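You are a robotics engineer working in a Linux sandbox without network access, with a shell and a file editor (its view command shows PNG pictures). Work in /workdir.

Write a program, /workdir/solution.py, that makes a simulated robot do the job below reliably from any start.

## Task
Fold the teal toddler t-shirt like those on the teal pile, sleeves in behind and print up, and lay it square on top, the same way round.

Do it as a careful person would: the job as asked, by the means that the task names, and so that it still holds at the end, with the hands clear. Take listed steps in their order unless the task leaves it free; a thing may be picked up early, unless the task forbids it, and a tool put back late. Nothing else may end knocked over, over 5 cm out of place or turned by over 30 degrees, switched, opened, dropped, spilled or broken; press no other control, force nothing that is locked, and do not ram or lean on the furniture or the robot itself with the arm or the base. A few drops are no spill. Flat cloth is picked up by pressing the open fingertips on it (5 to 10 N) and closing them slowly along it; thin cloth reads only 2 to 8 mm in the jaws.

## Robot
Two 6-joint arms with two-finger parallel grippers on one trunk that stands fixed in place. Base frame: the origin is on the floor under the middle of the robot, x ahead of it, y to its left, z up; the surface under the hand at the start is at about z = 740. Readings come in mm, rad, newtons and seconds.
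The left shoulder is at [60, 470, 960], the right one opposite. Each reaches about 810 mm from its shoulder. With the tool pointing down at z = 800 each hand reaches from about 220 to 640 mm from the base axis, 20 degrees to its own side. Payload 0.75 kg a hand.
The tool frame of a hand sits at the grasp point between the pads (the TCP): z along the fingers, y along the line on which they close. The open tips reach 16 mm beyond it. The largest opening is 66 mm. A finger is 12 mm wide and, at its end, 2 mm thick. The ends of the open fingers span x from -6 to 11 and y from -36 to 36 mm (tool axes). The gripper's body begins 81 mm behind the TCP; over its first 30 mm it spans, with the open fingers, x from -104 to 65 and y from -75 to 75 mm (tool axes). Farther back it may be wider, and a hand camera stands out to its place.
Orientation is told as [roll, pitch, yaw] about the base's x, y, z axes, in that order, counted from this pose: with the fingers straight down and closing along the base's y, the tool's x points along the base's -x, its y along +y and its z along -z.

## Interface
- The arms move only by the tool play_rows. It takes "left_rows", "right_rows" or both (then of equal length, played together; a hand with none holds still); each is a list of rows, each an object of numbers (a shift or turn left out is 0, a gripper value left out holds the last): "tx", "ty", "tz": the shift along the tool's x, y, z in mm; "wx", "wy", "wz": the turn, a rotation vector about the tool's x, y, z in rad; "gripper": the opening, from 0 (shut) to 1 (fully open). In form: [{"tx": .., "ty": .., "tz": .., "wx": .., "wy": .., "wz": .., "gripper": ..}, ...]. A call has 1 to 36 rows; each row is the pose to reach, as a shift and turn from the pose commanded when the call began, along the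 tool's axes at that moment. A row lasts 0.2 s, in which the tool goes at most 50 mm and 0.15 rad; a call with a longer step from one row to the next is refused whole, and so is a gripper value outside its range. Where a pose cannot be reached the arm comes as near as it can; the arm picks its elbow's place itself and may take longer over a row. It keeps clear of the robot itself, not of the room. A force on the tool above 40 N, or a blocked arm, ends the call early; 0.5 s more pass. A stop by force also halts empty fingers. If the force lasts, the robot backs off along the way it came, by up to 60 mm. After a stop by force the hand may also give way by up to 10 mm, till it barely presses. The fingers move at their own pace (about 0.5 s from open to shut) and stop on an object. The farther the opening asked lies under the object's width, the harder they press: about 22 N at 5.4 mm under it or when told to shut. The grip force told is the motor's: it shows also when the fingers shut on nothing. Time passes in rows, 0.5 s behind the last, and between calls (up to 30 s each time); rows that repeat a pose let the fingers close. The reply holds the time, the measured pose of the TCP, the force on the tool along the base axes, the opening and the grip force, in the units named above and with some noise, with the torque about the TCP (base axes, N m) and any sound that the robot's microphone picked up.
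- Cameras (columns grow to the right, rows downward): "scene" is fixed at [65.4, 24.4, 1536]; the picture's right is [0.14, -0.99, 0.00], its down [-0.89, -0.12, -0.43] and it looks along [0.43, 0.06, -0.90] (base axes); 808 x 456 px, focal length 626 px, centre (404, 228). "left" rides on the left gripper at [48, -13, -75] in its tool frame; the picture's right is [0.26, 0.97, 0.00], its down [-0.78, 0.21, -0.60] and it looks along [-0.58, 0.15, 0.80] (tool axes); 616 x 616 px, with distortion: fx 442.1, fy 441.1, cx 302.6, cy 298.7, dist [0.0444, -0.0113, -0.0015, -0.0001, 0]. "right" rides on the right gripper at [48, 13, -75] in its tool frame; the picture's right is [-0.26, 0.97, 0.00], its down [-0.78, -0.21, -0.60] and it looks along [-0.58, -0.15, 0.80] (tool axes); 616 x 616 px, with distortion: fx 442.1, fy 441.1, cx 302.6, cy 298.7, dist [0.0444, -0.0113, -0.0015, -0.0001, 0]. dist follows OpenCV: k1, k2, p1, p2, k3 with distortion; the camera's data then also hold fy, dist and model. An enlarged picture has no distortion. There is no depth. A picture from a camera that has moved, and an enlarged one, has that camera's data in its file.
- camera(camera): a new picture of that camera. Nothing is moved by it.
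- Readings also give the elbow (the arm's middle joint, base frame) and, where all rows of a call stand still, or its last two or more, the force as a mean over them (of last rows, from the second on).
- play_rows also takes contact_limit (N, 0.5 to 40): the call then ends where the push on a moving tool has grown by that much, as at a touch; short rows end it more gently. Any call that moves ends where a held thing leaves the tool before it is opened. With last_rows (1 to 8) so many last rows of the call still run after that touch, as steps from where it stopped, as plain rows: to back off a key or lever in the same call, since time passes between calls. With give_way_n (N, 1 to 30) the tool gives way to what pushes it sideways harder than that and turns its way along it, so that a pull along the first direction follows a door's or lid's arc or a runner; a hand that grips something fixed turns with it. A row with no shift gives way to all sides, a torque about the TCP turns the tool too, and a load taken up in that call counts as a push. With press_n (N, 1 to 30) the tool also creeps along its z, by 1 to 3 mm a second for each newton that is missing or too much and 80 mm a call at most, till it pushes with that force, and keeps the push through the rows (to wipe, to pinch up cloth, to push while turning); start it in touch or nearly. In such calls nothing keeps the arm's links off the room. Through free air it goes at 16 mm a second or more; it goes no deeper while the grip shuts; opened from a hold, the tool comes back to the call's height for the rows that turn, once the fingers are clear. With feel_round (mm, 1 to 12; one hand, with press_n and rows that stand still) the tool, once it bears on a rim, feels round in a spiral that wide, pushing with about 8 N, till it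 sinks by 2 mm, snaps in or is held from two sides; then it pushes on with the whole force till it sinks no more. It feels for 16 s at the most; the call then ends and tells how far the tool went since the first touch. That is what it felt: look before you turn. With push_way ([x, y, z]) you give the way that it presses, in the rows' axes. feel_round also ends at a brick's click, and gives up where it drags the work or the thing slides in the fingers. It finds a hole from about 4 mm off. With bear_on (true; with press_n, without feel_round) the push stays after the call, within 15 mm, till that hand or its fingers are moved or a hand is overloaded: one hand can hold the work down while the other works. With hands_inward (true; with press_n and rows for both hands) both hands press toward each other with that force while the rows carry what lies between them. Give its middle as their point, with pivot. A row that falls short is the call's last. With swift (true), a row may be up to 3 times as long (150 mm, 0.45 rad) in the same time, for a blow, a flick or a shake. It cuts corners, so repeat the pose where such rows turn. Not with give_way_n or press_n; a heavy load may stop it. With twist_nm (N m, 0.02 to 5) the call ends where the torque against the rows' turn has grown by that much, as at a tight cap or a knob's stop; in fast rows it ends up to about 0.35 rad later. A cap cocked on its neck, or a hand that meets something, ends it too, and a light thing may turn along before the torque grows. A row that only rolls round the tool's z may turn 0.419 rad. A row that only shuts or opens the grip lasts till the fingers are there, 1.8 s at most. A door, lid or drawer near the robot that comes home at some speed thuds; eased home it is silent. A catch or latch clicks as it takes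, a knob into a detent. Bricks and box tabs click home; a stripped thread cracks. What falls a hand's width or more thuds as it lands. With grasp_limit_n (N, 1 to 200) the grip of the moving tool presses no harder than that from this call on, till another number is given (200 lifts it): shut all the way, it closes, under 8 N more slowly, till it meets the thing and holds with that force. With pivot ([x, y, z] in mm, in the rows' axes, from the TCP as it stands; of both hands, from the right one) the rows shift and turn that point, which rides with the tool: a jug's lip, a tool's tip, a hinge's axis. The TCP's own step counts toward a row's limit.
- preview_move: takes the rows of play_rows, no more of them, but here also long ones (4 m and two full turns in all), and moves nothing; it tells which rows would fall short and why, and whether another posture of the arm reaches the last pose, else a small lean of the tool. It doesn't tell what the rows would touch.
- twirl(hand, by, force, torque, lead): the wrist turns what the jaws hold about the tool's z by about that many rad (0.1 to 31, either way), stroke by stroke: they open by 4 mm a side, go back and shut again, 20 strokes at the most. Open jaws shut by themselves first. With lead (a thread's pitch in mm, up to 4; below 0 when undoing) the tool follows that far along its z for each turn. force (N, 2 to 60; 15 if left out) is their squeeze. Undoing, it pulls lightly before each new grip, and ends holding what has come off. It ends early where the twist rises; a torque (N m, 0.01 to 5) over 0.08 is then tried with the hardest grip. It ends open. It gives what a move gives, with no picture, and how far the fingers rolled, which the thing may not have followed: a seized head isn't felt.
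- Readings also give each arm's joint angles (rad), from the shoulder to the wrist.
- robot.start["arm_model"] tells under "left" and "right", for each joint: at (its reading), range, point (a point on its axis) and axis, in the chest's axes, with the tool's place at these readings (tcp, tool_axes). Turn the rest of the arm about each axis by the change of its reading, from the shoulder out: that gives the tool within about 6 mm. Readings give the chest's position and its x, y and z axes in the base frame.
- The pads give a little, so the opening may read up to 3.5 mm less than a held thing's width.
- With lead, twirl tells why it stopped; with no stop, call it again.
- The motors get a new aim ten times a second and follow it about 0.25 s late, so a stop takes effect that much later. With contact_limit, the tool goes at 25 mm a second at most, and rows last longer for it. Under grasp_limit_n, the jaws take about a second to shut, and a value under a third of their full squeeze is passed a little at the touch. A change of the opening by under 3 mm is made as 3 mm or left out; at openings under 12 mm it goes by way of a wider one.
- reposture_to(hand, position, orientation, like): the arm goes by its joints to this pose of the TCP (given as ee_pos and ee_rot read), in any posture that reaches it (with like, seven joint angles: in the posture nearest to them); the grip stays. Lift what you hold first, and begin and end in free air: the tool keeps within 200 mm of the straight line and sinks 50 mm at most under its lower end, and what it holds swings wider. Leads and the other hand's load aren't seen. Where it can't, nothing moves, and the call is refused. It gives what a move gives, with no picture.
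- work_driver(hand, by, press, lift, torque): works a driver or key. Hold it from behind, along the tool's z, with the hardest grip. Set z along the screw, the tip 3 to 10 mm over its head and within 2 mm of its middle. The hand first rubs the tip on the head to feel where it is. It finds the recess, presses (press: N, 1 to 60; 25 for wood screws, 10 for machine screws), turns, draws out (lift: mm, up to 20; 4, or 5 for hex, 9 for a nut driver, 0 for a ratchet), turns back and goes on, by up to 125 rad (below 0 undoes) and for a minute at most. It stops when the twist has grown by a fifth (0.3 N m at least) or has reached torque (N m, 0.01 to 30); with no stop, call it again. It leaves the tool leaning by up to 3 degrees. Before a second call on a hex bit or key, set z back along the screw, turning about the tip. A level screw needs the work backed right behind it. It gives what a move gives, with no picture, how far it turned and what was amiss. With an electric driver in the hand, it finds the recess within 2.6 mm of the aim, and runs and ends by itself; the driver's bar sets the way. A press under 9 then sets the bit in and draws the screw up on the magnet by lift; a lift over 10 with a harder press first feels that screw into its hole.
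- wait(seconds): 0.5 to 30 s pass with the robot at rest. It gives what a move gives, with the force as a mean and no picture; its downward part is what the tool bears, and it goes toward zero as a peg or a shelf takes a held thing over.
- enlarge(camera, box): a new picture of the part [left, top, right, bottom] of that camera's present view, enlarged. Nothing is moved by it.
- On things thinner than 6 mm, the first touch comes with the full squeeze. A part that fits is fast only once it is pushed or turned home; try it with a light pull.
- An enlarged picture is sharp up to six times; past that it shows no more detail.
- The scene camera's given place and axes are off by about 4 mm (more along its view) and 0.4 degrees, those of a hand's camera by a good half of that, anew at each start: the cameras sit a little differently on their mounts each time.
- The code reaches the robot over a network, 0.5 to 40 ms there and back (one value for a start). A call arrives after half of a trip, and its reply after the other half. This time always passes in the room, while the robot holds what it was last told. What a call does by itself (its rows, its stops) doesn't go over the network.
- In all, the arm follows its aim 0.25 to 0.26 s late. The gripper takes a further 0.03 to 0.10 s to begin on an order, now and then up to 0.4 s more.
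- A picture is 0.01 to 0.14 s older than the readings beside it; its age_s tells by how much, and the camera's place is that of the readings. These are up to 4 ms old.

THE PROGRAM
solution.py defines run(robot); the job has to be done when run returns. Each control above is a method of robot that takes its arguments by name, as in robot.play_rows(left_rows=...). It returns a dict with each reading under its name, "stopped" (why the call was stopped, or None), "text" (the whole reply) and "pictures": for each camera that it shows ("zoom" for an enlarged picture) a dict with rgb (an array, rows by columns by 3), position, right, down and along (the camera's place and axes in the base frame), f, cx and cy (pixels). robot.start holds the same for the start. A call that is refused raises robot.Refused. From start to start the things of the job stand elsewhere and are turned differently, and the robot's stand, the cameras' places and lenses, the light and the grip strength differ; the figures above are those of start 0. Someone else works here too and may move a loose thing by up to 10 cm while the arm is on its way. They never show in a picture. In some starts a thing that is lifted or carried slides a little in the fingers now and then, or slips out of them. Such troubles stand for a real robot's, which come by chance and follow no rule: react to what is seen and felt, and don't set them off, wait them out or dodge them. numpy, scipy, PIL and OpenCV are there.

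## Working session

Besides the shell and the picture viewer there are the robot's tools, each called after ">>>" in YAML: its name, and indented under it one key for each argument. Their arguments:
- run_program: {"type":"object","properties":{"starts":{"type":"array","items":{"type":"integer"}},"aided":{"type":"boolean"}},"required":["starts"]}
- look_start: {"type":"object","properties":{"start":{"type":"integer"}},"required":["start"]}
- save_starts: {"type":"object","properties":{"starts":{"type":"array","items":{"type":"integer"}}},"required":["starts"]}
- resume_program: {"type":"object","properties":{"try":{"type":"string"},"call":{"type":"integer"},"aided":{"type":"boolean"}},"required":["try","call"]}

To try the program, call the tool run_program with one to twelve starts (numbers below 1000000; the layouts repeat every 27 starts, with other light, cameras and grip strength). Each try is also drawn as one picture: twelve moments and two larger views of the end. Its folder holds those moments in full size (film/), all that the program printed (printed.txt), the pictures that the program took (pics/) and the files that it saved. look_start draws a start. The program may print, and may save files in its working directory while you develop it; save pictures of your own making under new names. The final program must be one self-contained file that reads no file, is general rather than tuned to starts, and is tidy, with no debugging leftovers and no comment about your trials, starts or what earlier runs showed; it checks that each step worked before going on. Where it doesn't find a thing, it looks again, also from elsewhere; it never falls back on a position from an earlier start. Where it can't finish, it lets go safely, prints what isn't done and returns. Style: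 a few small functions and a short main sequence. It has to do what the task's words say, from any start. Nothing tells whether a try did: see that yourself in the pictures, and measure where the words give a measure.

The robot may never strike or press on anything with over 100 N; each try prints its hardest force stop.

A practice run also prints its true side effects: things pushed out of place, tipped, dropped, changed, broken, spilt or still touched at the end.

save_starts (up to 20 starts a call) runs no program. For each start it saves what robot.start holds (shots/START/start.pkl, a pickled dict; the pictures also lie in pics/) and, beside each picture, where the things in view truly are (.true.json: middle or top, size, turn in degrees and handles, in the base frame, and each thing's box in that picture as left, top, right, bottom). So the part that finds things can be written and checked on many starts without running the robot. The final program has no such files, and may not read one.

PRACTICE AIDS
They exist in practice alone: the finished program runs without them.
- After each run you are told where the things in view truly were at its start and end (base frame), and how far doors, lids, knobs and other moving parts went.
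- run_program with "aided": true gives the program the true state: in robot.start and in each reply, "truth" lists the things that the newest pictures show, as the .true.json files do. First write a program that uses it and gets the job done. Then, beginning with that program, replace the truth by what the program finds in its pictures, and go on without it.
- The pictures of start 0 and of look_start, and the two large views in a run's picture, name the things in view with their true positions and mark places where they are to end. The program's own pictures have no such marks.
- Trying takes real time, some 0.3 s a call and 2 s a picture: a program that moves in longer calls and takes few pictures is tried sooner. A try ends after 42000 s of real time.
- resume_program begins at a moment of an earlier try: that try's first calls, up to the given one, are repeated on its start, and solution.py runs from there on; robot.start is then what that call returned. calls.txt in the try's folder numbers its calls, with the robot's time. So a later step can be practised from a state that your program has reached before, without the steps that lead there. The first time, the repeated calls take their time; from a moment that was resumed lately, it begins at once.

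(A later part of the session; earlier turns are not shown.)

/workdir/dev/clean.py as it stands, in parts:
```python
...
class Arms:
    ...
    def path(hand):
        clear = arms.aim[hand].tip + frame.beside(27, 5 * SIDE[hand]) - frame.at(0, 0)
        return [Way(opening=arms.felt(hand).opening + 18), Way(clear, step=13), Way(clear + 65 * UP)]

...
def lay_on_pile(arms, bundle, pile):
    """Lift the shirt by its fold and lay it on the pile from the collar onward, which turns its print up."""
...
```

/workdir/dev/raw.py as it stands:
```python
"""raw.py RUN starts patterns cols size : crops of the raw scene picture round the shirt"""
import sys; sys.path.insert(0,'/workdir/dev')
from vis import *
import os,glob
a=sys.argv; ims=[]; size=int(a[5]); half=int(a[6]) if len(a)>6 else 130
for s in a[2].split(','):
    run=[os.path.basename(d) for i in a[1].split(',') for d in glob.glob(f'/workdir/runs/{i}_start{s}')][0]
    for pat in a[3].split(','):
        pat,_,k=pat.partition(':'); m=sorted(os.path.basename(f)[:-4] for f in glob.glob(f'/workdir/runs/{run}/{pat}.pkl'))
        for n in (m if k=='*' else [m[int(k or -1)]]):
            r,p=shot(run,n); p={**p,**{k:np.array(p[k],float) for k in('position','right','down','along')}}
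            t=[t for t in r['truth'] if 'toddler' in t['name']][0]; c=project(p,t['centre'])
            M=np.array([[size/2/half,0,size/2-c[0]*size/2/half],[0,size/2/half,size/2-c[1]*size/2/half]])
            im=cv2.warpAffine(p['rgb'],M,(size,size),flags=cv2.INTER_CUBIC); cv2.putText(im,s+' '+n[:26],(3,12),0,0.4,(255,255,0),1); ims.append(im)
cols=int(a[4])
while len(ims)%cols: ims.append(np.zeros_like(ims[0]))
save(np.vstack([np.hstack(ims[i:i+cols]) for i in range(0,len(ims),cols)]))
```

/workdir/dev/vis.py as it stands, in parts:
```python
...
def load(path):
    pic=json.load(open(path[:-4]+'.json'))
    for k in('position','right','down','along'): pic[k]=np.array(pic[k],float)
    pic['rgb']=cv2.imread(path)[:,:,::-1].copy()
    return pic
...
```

View /workdir/m.png

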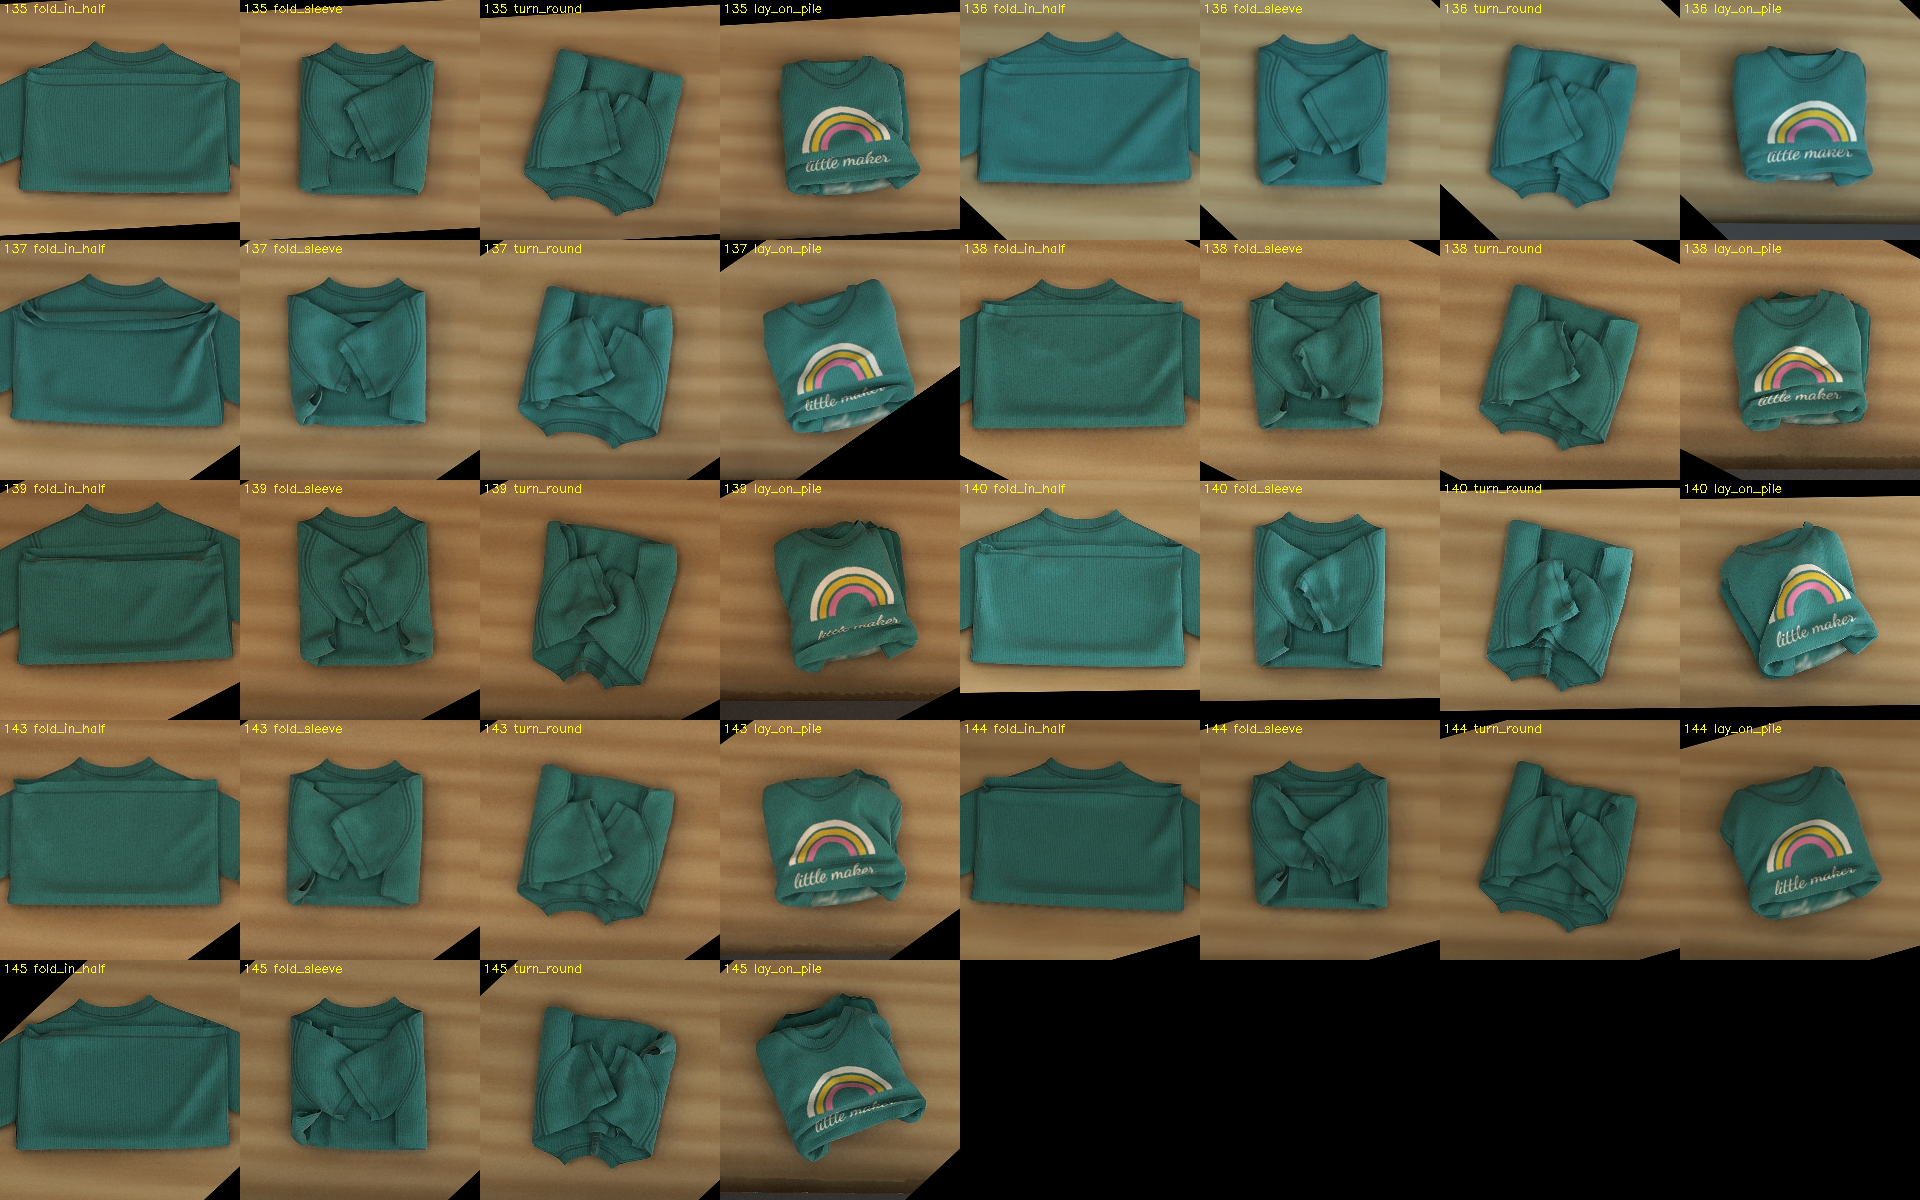

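```bash
cd /workdir && python3 dev/raw.py 031 135,136,137,139,140 '*_s_snap.lay*:*,*_s_lay_on_pile' 6 310 110; python3 - <<'E'
import re,glob,numpy as np
D=[]
for f in glob.glob('/workdir/runs/0[23][0-9]_start*/log.txt'):
    if int(f.split('/')[3][:3])<25: continue
    L=open(f).read().split('\n')
    for l in L:
        if 'pinch' in l and ' t=' in l and 'stopped' not in l:
            for h,a,e,F,g in re.findall(r'([LR]) \[([^\]]*)\] e=\[([^\]]*)\] F=\[([^\]]*)\] g=([\d.]+)',l):
                a,e,F=[np.array(x.split(),float) for x in(a,e,F)]
                if a[2]==728 and float(g)>25: D.append((np.hypot(a[0]-60,abs(a[1]-(470 if h=='L' else -470))),e[2],F[2],np.hypot(*F[:2])))
D=np.array(D)
for lo in range(340,700,30):
    m=(D[:,0]>=lo)&(D[:,0]<lo+30)
    if m.any(): print(lo,m.sum(),'e',D[m,1].mean().round(1),D[m,1].std().round(1),'Fz',D[m,2].mean().round(1),D[m,2].std().round(1),D[m,2].min(),D[m,2].max(),'Fh',D[m,3].mean().round(1))
E
```

```text
340 11 e 15.5 2.1 Fz 26.5 5.1 19.0 36.0 Fh 11.3
370 27 e 13.9 2.6 Fz 25.0 4.7 15.0 34.0 Fh 11.3
400 12 e 13.4 2.1 Fz 19.8 8.1 11.0 34.0 Fh 6.3
430 74 e 14.6 2.5 Fz 17.8 4.4 9.0 30.0 Fh 8.6
460 64 e 14.0 2.6 Fz 16.3 3.7 6.0 24.0 Fh 10.3
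490 39 e 13.7 2.3 Fz 14.8 2.8 8.0 24.0 Fh 8.9
520 24 e 13.2 1.4 Fz 13.1 1.4 10.0 16.0 Fh 10.3
550 17 e 16.1 2.7 Fz 13.6 2.2 10.0 18.0 Fh 9.0
580 9 e 16.4 3.2 Fz 13.6 3.5 10.0 22.0 Fh 15.2
610 34 e 14.8 4.5 Fz 11.6 2.8 4.0 18.0 Fh 15.1
640 20 e 16.1 4.2 Fz 11.4 3.4 3.0 18.0 Fh 15.8
```

View /workdir/m.png

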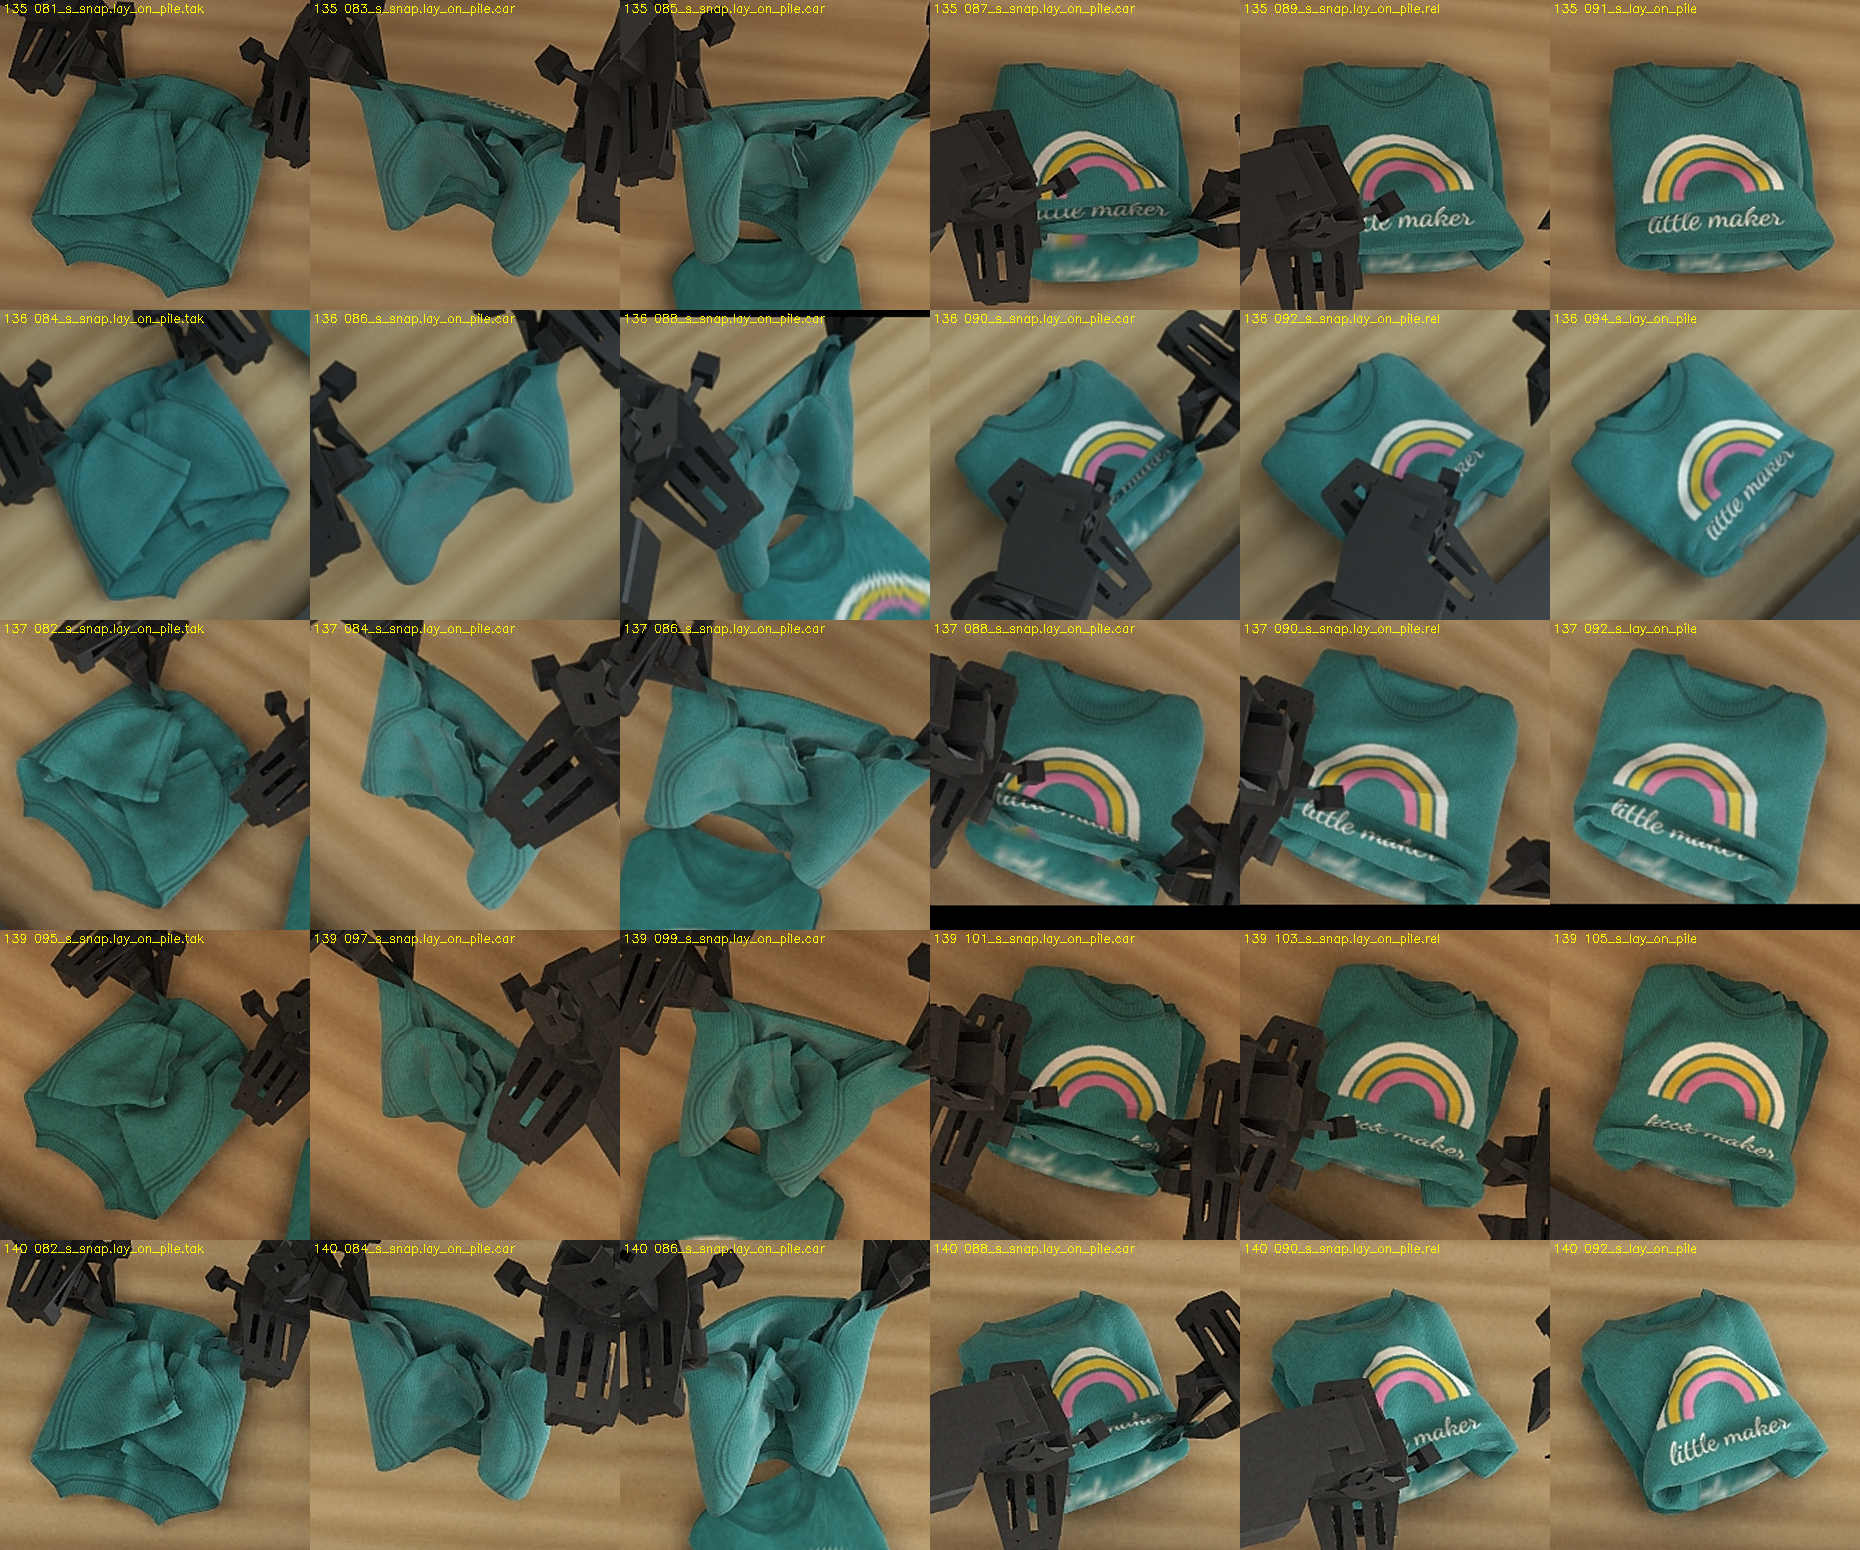

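```bash
cd /workdir && python3 - <<'E'
import cv2,numpy as np,glob
ims=[]
for s in(135,137,139):
    im=cv2.imread(f'runs/031_start{s}/lay_on_pile.png'); h,w=im.shape[:2]; m=min(h,w); im=im[(h-m)//2:(h+m)//2,(w-m)//2:(w+m)//2]; ims.append(cv2.resize(im,(560,560)))
for s in(135,137,139):
    f=sorted(glob.glob(f'runs/031_start{s}/*_r_put_back*.png'))[0]; ims.append(cv2.resize(cv2.imread(f),(560,560)))
cv2.imwrite('m.png',np.vstack([np.hstack(ims[:3]),np.hstack(ims[3:])]))
E
for s in 135 136 137 139 140 143; do grep -A14 'lay_on_pile.take_end.pinch L' runs/031_start$s/log.txt | grep 'g=[0-9]\.\|g=1[0-9]\.\|with the shirt' | cut -c1-190 | sed -n '1p;4,5p'; grep 'with the shirt' runs/031_start$s/log.txt | head -1; done
```

```text
#80 t=121.3 lay_on_pile.take_end.pinch L [448 187 728] e=[10 -5 12] F=[17 -7  9] g=7.0/20 R [411  37 728] e=[12  3 12] F=[15 13  8] g=7.9/6  
#86 t=134.4 lay_on_pile.carry L [281 -76 797] e=[ 7  4 -8] F=[ 10 -18   0] g=6.5/18 R [ 303 -224  797] e=[ 0  2 -3] F=[ 9  7 -3] g=7.4/4  
   find pile with the shirt on it [1. 1.] exp [ 345. -144.] 9 -> [ 345. -134.] 4.4 size [183. 173.] motif 1368 [-13.   8.]
   find pile with the shirt on it [1. 1.] exp [ 345. -144.] 9 -> [ 345. -134.] 4.4 size [183. 173.] motif 1368 [-13.   8.]
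#83 t=129.2 lay_on_pile.take_end.pinch L [440 182 728] e=[14 -8 18] F=[16 -7 15] g=6.0/24 R [413  30 728] e=[14  3 19] F=[17 15 10] g=5.6/24  
#89 t=142.3 lay_on_pile.carry L [266 -69 797] e=[ 7  1 -6] F=[ 10 -17   0] g=5.4/22 R [ 272 -216  797] e=[2 1 0] F=[ 9  8 -3] g=5.5/24  
   find pile with the shirt on it [1. 1.] exp [ 339. -144.] 1 -> [ 335. -132.] 1.6 size [180. 177.] motif 1141 [-13. -11.]
   find pile with the shirt on it [1. 1.] exp [ 339. -144.] 1 -> [ 335. -132.] 1.6 size [180. 177.] motif 1141 [-13. -11.]
#81 t=125.5 lay_on_pile.take_end.pinch L [437 186 728] e=[13 -7 18] F=[13 -6 13] g=5.1/31 R [413  27 728] e=[10  4 13] F=[14 13  8] g=7.4/6  
#87 t=138.2 lay_on_pile.carry L [281 -82 797] e=[ 5  2 -1] F=[  6 -11   1] g=4.3/31 R [ 319 -233  797] e=[ 1  1 -3] F=[ 8  5 -4] g=7.4/6  
   find pile with the shirt on it [0.91 1.  ] exp [ 362. -139.] 14 -> [ 363. -131.] 15.7 size [179. 186.] motif 1250 [-18.   5.]
   find pile with the shirt on it [0.91 1.  ] exp [ 362. -139.] 14 -> [ 363. -131.] 15.7 size [179. 186.] motif 1250 [-18.   5.]
#94 t=149.5 lay_on_pile.take_end.pinch L [438 176 728] e=[16 -6 19] F=[17 -7 14] g=6.0/21 R [410  29 728] e=[14  8 23] F=[18 14 14] g=6.2/24  
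#100 t=162.3 lay_on_pile.carry L [260 -85 797] e=[6 1 1] F=[ 5 -8  4] g=5.3/33 R [ 287 -228  797] e=[ 2  3 -4] F=[10  6 -3] g=6.0/24  
   find pile with the shirt on it [1. 1.] exp [ 345. -146.] 11 -> [ 339. -146.] 10.3 size [186. 175.] motif 1561 [-6. -7.]
   find pile with the shirt on it [1. 1.] exp [ 345. -146.] 11 -> [ 339. -146.] 10.3 size [186. 175.] motif 1561 [-6. -7.]
#81 t=124.9 lay_on_pile.take_end.pinch L [454 177 728] e=[16 -6 20] F=[16 -7 15] g=8.1/4 R [415  33 728] e=[18  4 23] F=[20 16 13] g=6.2/25  
#87 t=137.7 lay_on_pile.carry L [ 258 -109  797] e=[ 5 -1  7] F=[0 2 4] g=3.4/26 R [ 318 -239  797] e=[ 3  2 -2] F=[12  6 -3] g=5.9/24  
   find pile with the shirt on it [1. 1.] exp [ 354. -143.] 25 -> [ 355. -145.] 22.0 size [186. 168.] motif 1239 [ -3. -13.]
   find pile with the shirt on it [1. 1.] exp [ 354. -143.] 25 -> [ 355. -145.] 22.0 size [186. 168.] motif 1239 [ -3. -13.]
#82 t=127.3 lay_on_pile.take_end.pinch L [451 192 728] e=[11 -8 14] F=[14 -6 11] g=4.2/22 R [413  30 723] e=[17  6 21] F=[11  7 12] g=7.2/17  
#88 t=140.0 lay_on_pile.carry L [275 -73 797] e=[ 5  2 -8] F=[  7 -13   0] g=3.8/23 R [ 300 -229  797] e=[ 3  2 -3] F=[12  6 -3] g=6.2/16  
   find pile with the shirt on it [1. 1.] exp [ 350. -134.] 10 -> [ 345. -130.] 7.3 size [173. 184.] motif 1482 [-16.   6.]
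   find pile with the shirt on it [1. 1.] exp [ 350. -134.] 10 -> [ 345. -130.] 7.3 size [173. 184.] motif 1482 [-16.   6.]
```

View /workdir/m.png

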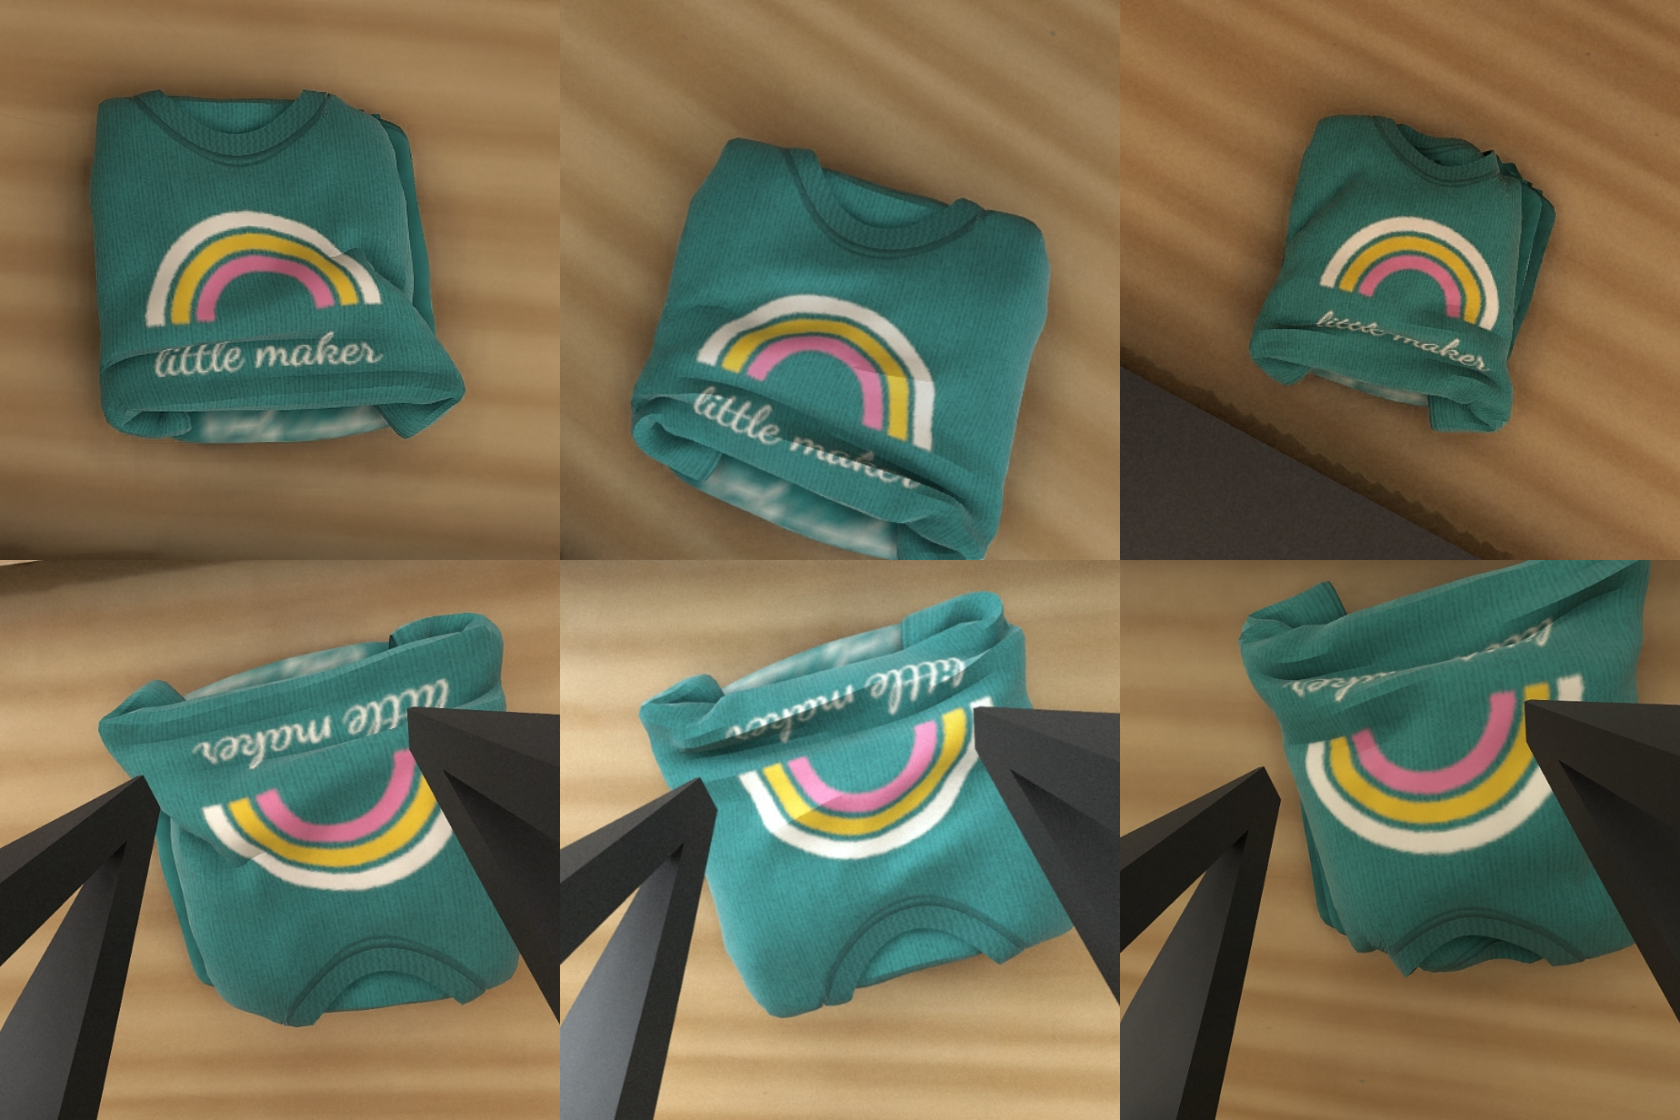

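```bash
cd /workdir && cat > dev/a3.py <<'E'
import sys,glob,pickle,os,numpy as np
for pat in sys.argv[1:]:
  for d in sorted(glob.glob(f'/workdir/runs/{pat}')):
    out=[];last=None
    for f in sorted(glob.glob(d+'/[0-9]*_s_*.pkl')):
        r=pickle.load(open(f,'rb')); t=[t for t in r.get('truth',[]) if 'neck' in t]
        if not t: continue
        c=np.array(t[0]['own_corners']); w=round(np.linalg.norm(c[0]-c[1])); n=os.path.basename(f)[6:-4]
        n=n.replace('snap.','*').split('.'); n=n[0][:9]+('.'+n[-1][:4] if '*' in n[0] else '')
        if w!=last: out.append(f'{n}:{w}')
        last=w
    print(os.path.basename(d)[:3],d[-3:],' '.join(out[1:]))
E
python3 dev/a3.py '026_start5[68]' '026_start6[0246]' '028*' '029*' '030*'
```

```text
026 t56 fold_slee:221 fold_slee:148 fold_in_h:153 fold_in_h:136 turn_roun:135 turn_roun:129 lay_on_pi:161 lay_on_pi:154 lay_on_pi:174 lay_on_pi:170
026 t58 fold_slee:230 fold_slee:148 centre:139 fold_in_h:143 fold_in_h:134 turn_roun:136 lay_on_pi:171 lay_on_pi:163 lay_on_pi:192 lay_on_pi:199
026 t60 fold_slee:218 fold_slee:142 centre:139 fold_in_h:142 fold_in_h:138 turn_roun:143 turn_roun:135 lay_on_pi:163 lay_on_pi:144 lay_on_pi:152 lay_on_pi:156
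026 t62 fold_slee:236 fold_slee:149 centre:143 fold_in_h:146 fold_in_h:144 turn_roun:146 turn_roun:141 lay_on_pi:177 lay_on_pi:153 lay_on_pi:169 lay_on_pi:168
026 t64 bring_int:301 fold_slee:249 fold_slee:172 centre:167 fold_in_h:180 fold_in_h:171 turn_roun:152 lay_on_pi:191 lay_on_pi:194 lay_on_pi:207 lay_on_pi:223
026 t66 fold_slee:223 fold_slee:154 centre:149 fold_in_h:157 fold_in_h:140 turn_roun:141 turn_roun:130 lay_on_pi:153 lay_on_pi:144 lay_on_pi:164 lay_on_pi:168
028 108 bring_int:302 fold_slee:236 fold_slee:153 centre:148 fold_in_h:146 fold_in_h:141 turn_roun:136 *lay_on_p.pinc:140 *lay_on_p.carr:124 *lay_on_p.carr:131 *lay_on_p.carr:157 *lay_on_p.rele:159
028 109 fold_slee:231 fold_slee:149 centre:144 turn_up_h:134 turn_up_h:120 fold_in_h:122 fold_in_h:124 turn_roun:127 *lay_on_p.pinc:125 *lay_on_p.carr:180 *lay_on_p.carr:163 *lay_on_p.carr:53 *lay_on_p.rele:52
028 110 fold_slee:221 fold_slee:148 centre:146 turn_up_h:138 turn_up_h:121 fold_in_h:123 fold_in_h:119 turn_roun:120 *lay_on_p.pinc:112 *lay_on_p.carr:139 *lay_on_p.carr:140 *lay_on_p.carr:110 *lay_on_p.rele:112
028 112 fold_slee:228 fold_slee:147 centre:138 turn_up_h:131 turn_up_h:118 fold_in_h:127 fold_in_h:126 turn_roun:125 *lay_on_p.pinc:122 *lay_on_p.carr:185 *lay_on_p.carr:149 *lay_on_p.carr:106 *lay_on_p.rele:103
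028 113 fold_slee:226 fold_slee:155 turn_up_h:160 turn_up_h:145 fold_in_h:175 fold_in_h:212 turn_roun:210 turn_roun:212 *lay_on_p.pinc:209 *lay_on_p.carr:216 *lay_on_p.carr:227 *lay_on_p.carr:166 *lay_on_p.rele:187
028 115 fold_slee:234 fold_slee:149 centre:148 turn_up_h:143 turn_up_h:150 fold_in_h:142 fold_in_h:129 turn_roun:128 turn_roun:129 *lay_on_p.pinc:115 *lay_on_p.carr:122 *lay_on_p.carr:115 *lay_on_p.rele:116
028 116 fold_slee:233 fold_slee:149 centre:147 turn_up_h:138 turn_up_h:142 fold_in_h:146 fold_in_h:157 turn_roun:153 *lay_on_p.pinc:150 *lay_on_p.carr:190 *lay_on_p.carr:198 *lay_on_p.carr:204 *lay_on_p.rele:209
028 118 bring_int:302 fold_slee:232 fold_slee:159 centre:153 turn_up_h:144 turn_up_h:125 fold_in_h:140 fold_in_h:161 turn_roun:160 *lay_on_p.pinc:137 *lay_on_p.carr:145 *lay_on_p.carr:172 *lay_on_p.carr:163 *lay_on_p.rele:226 lay_on_pi:237
029 113 *turn_up_.pinc:144 *turn_up_.fold:152 *turn_up_.fold:138 *turn_up_.rele:134 draw_near:128 fold_in_h:129 *fold_in_.pinc:143 *fold_in_.fold:188 *fold_in_.fold:194 *fold_in_.rele:195 turn_roun:197 turn_roun:196 *lay_on_p.pinc:193 *lay_on_p.carr:199 *lay_on_p.carr:191 *lay_on_p.carr:224 *lay_on_p.rele:225 lay_on_pi:224
030 109 *turn_up_.pinc:125 *turn_up_.fold:128 *turn_up_.fold:114 *turn_up_.rele:112 draw_near:109 *fold_in_.pinc:128 *fold_in_.fold:155 *fold_in_.fold:151 *fold_in_.rele:132 turn_roun:134 *lay_on_p.pinc:140 *lay_on_p.carr:155 *lay_on_p.carr:145 *lay_on_p.carr:185 *lay_on_p.rele:186
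```

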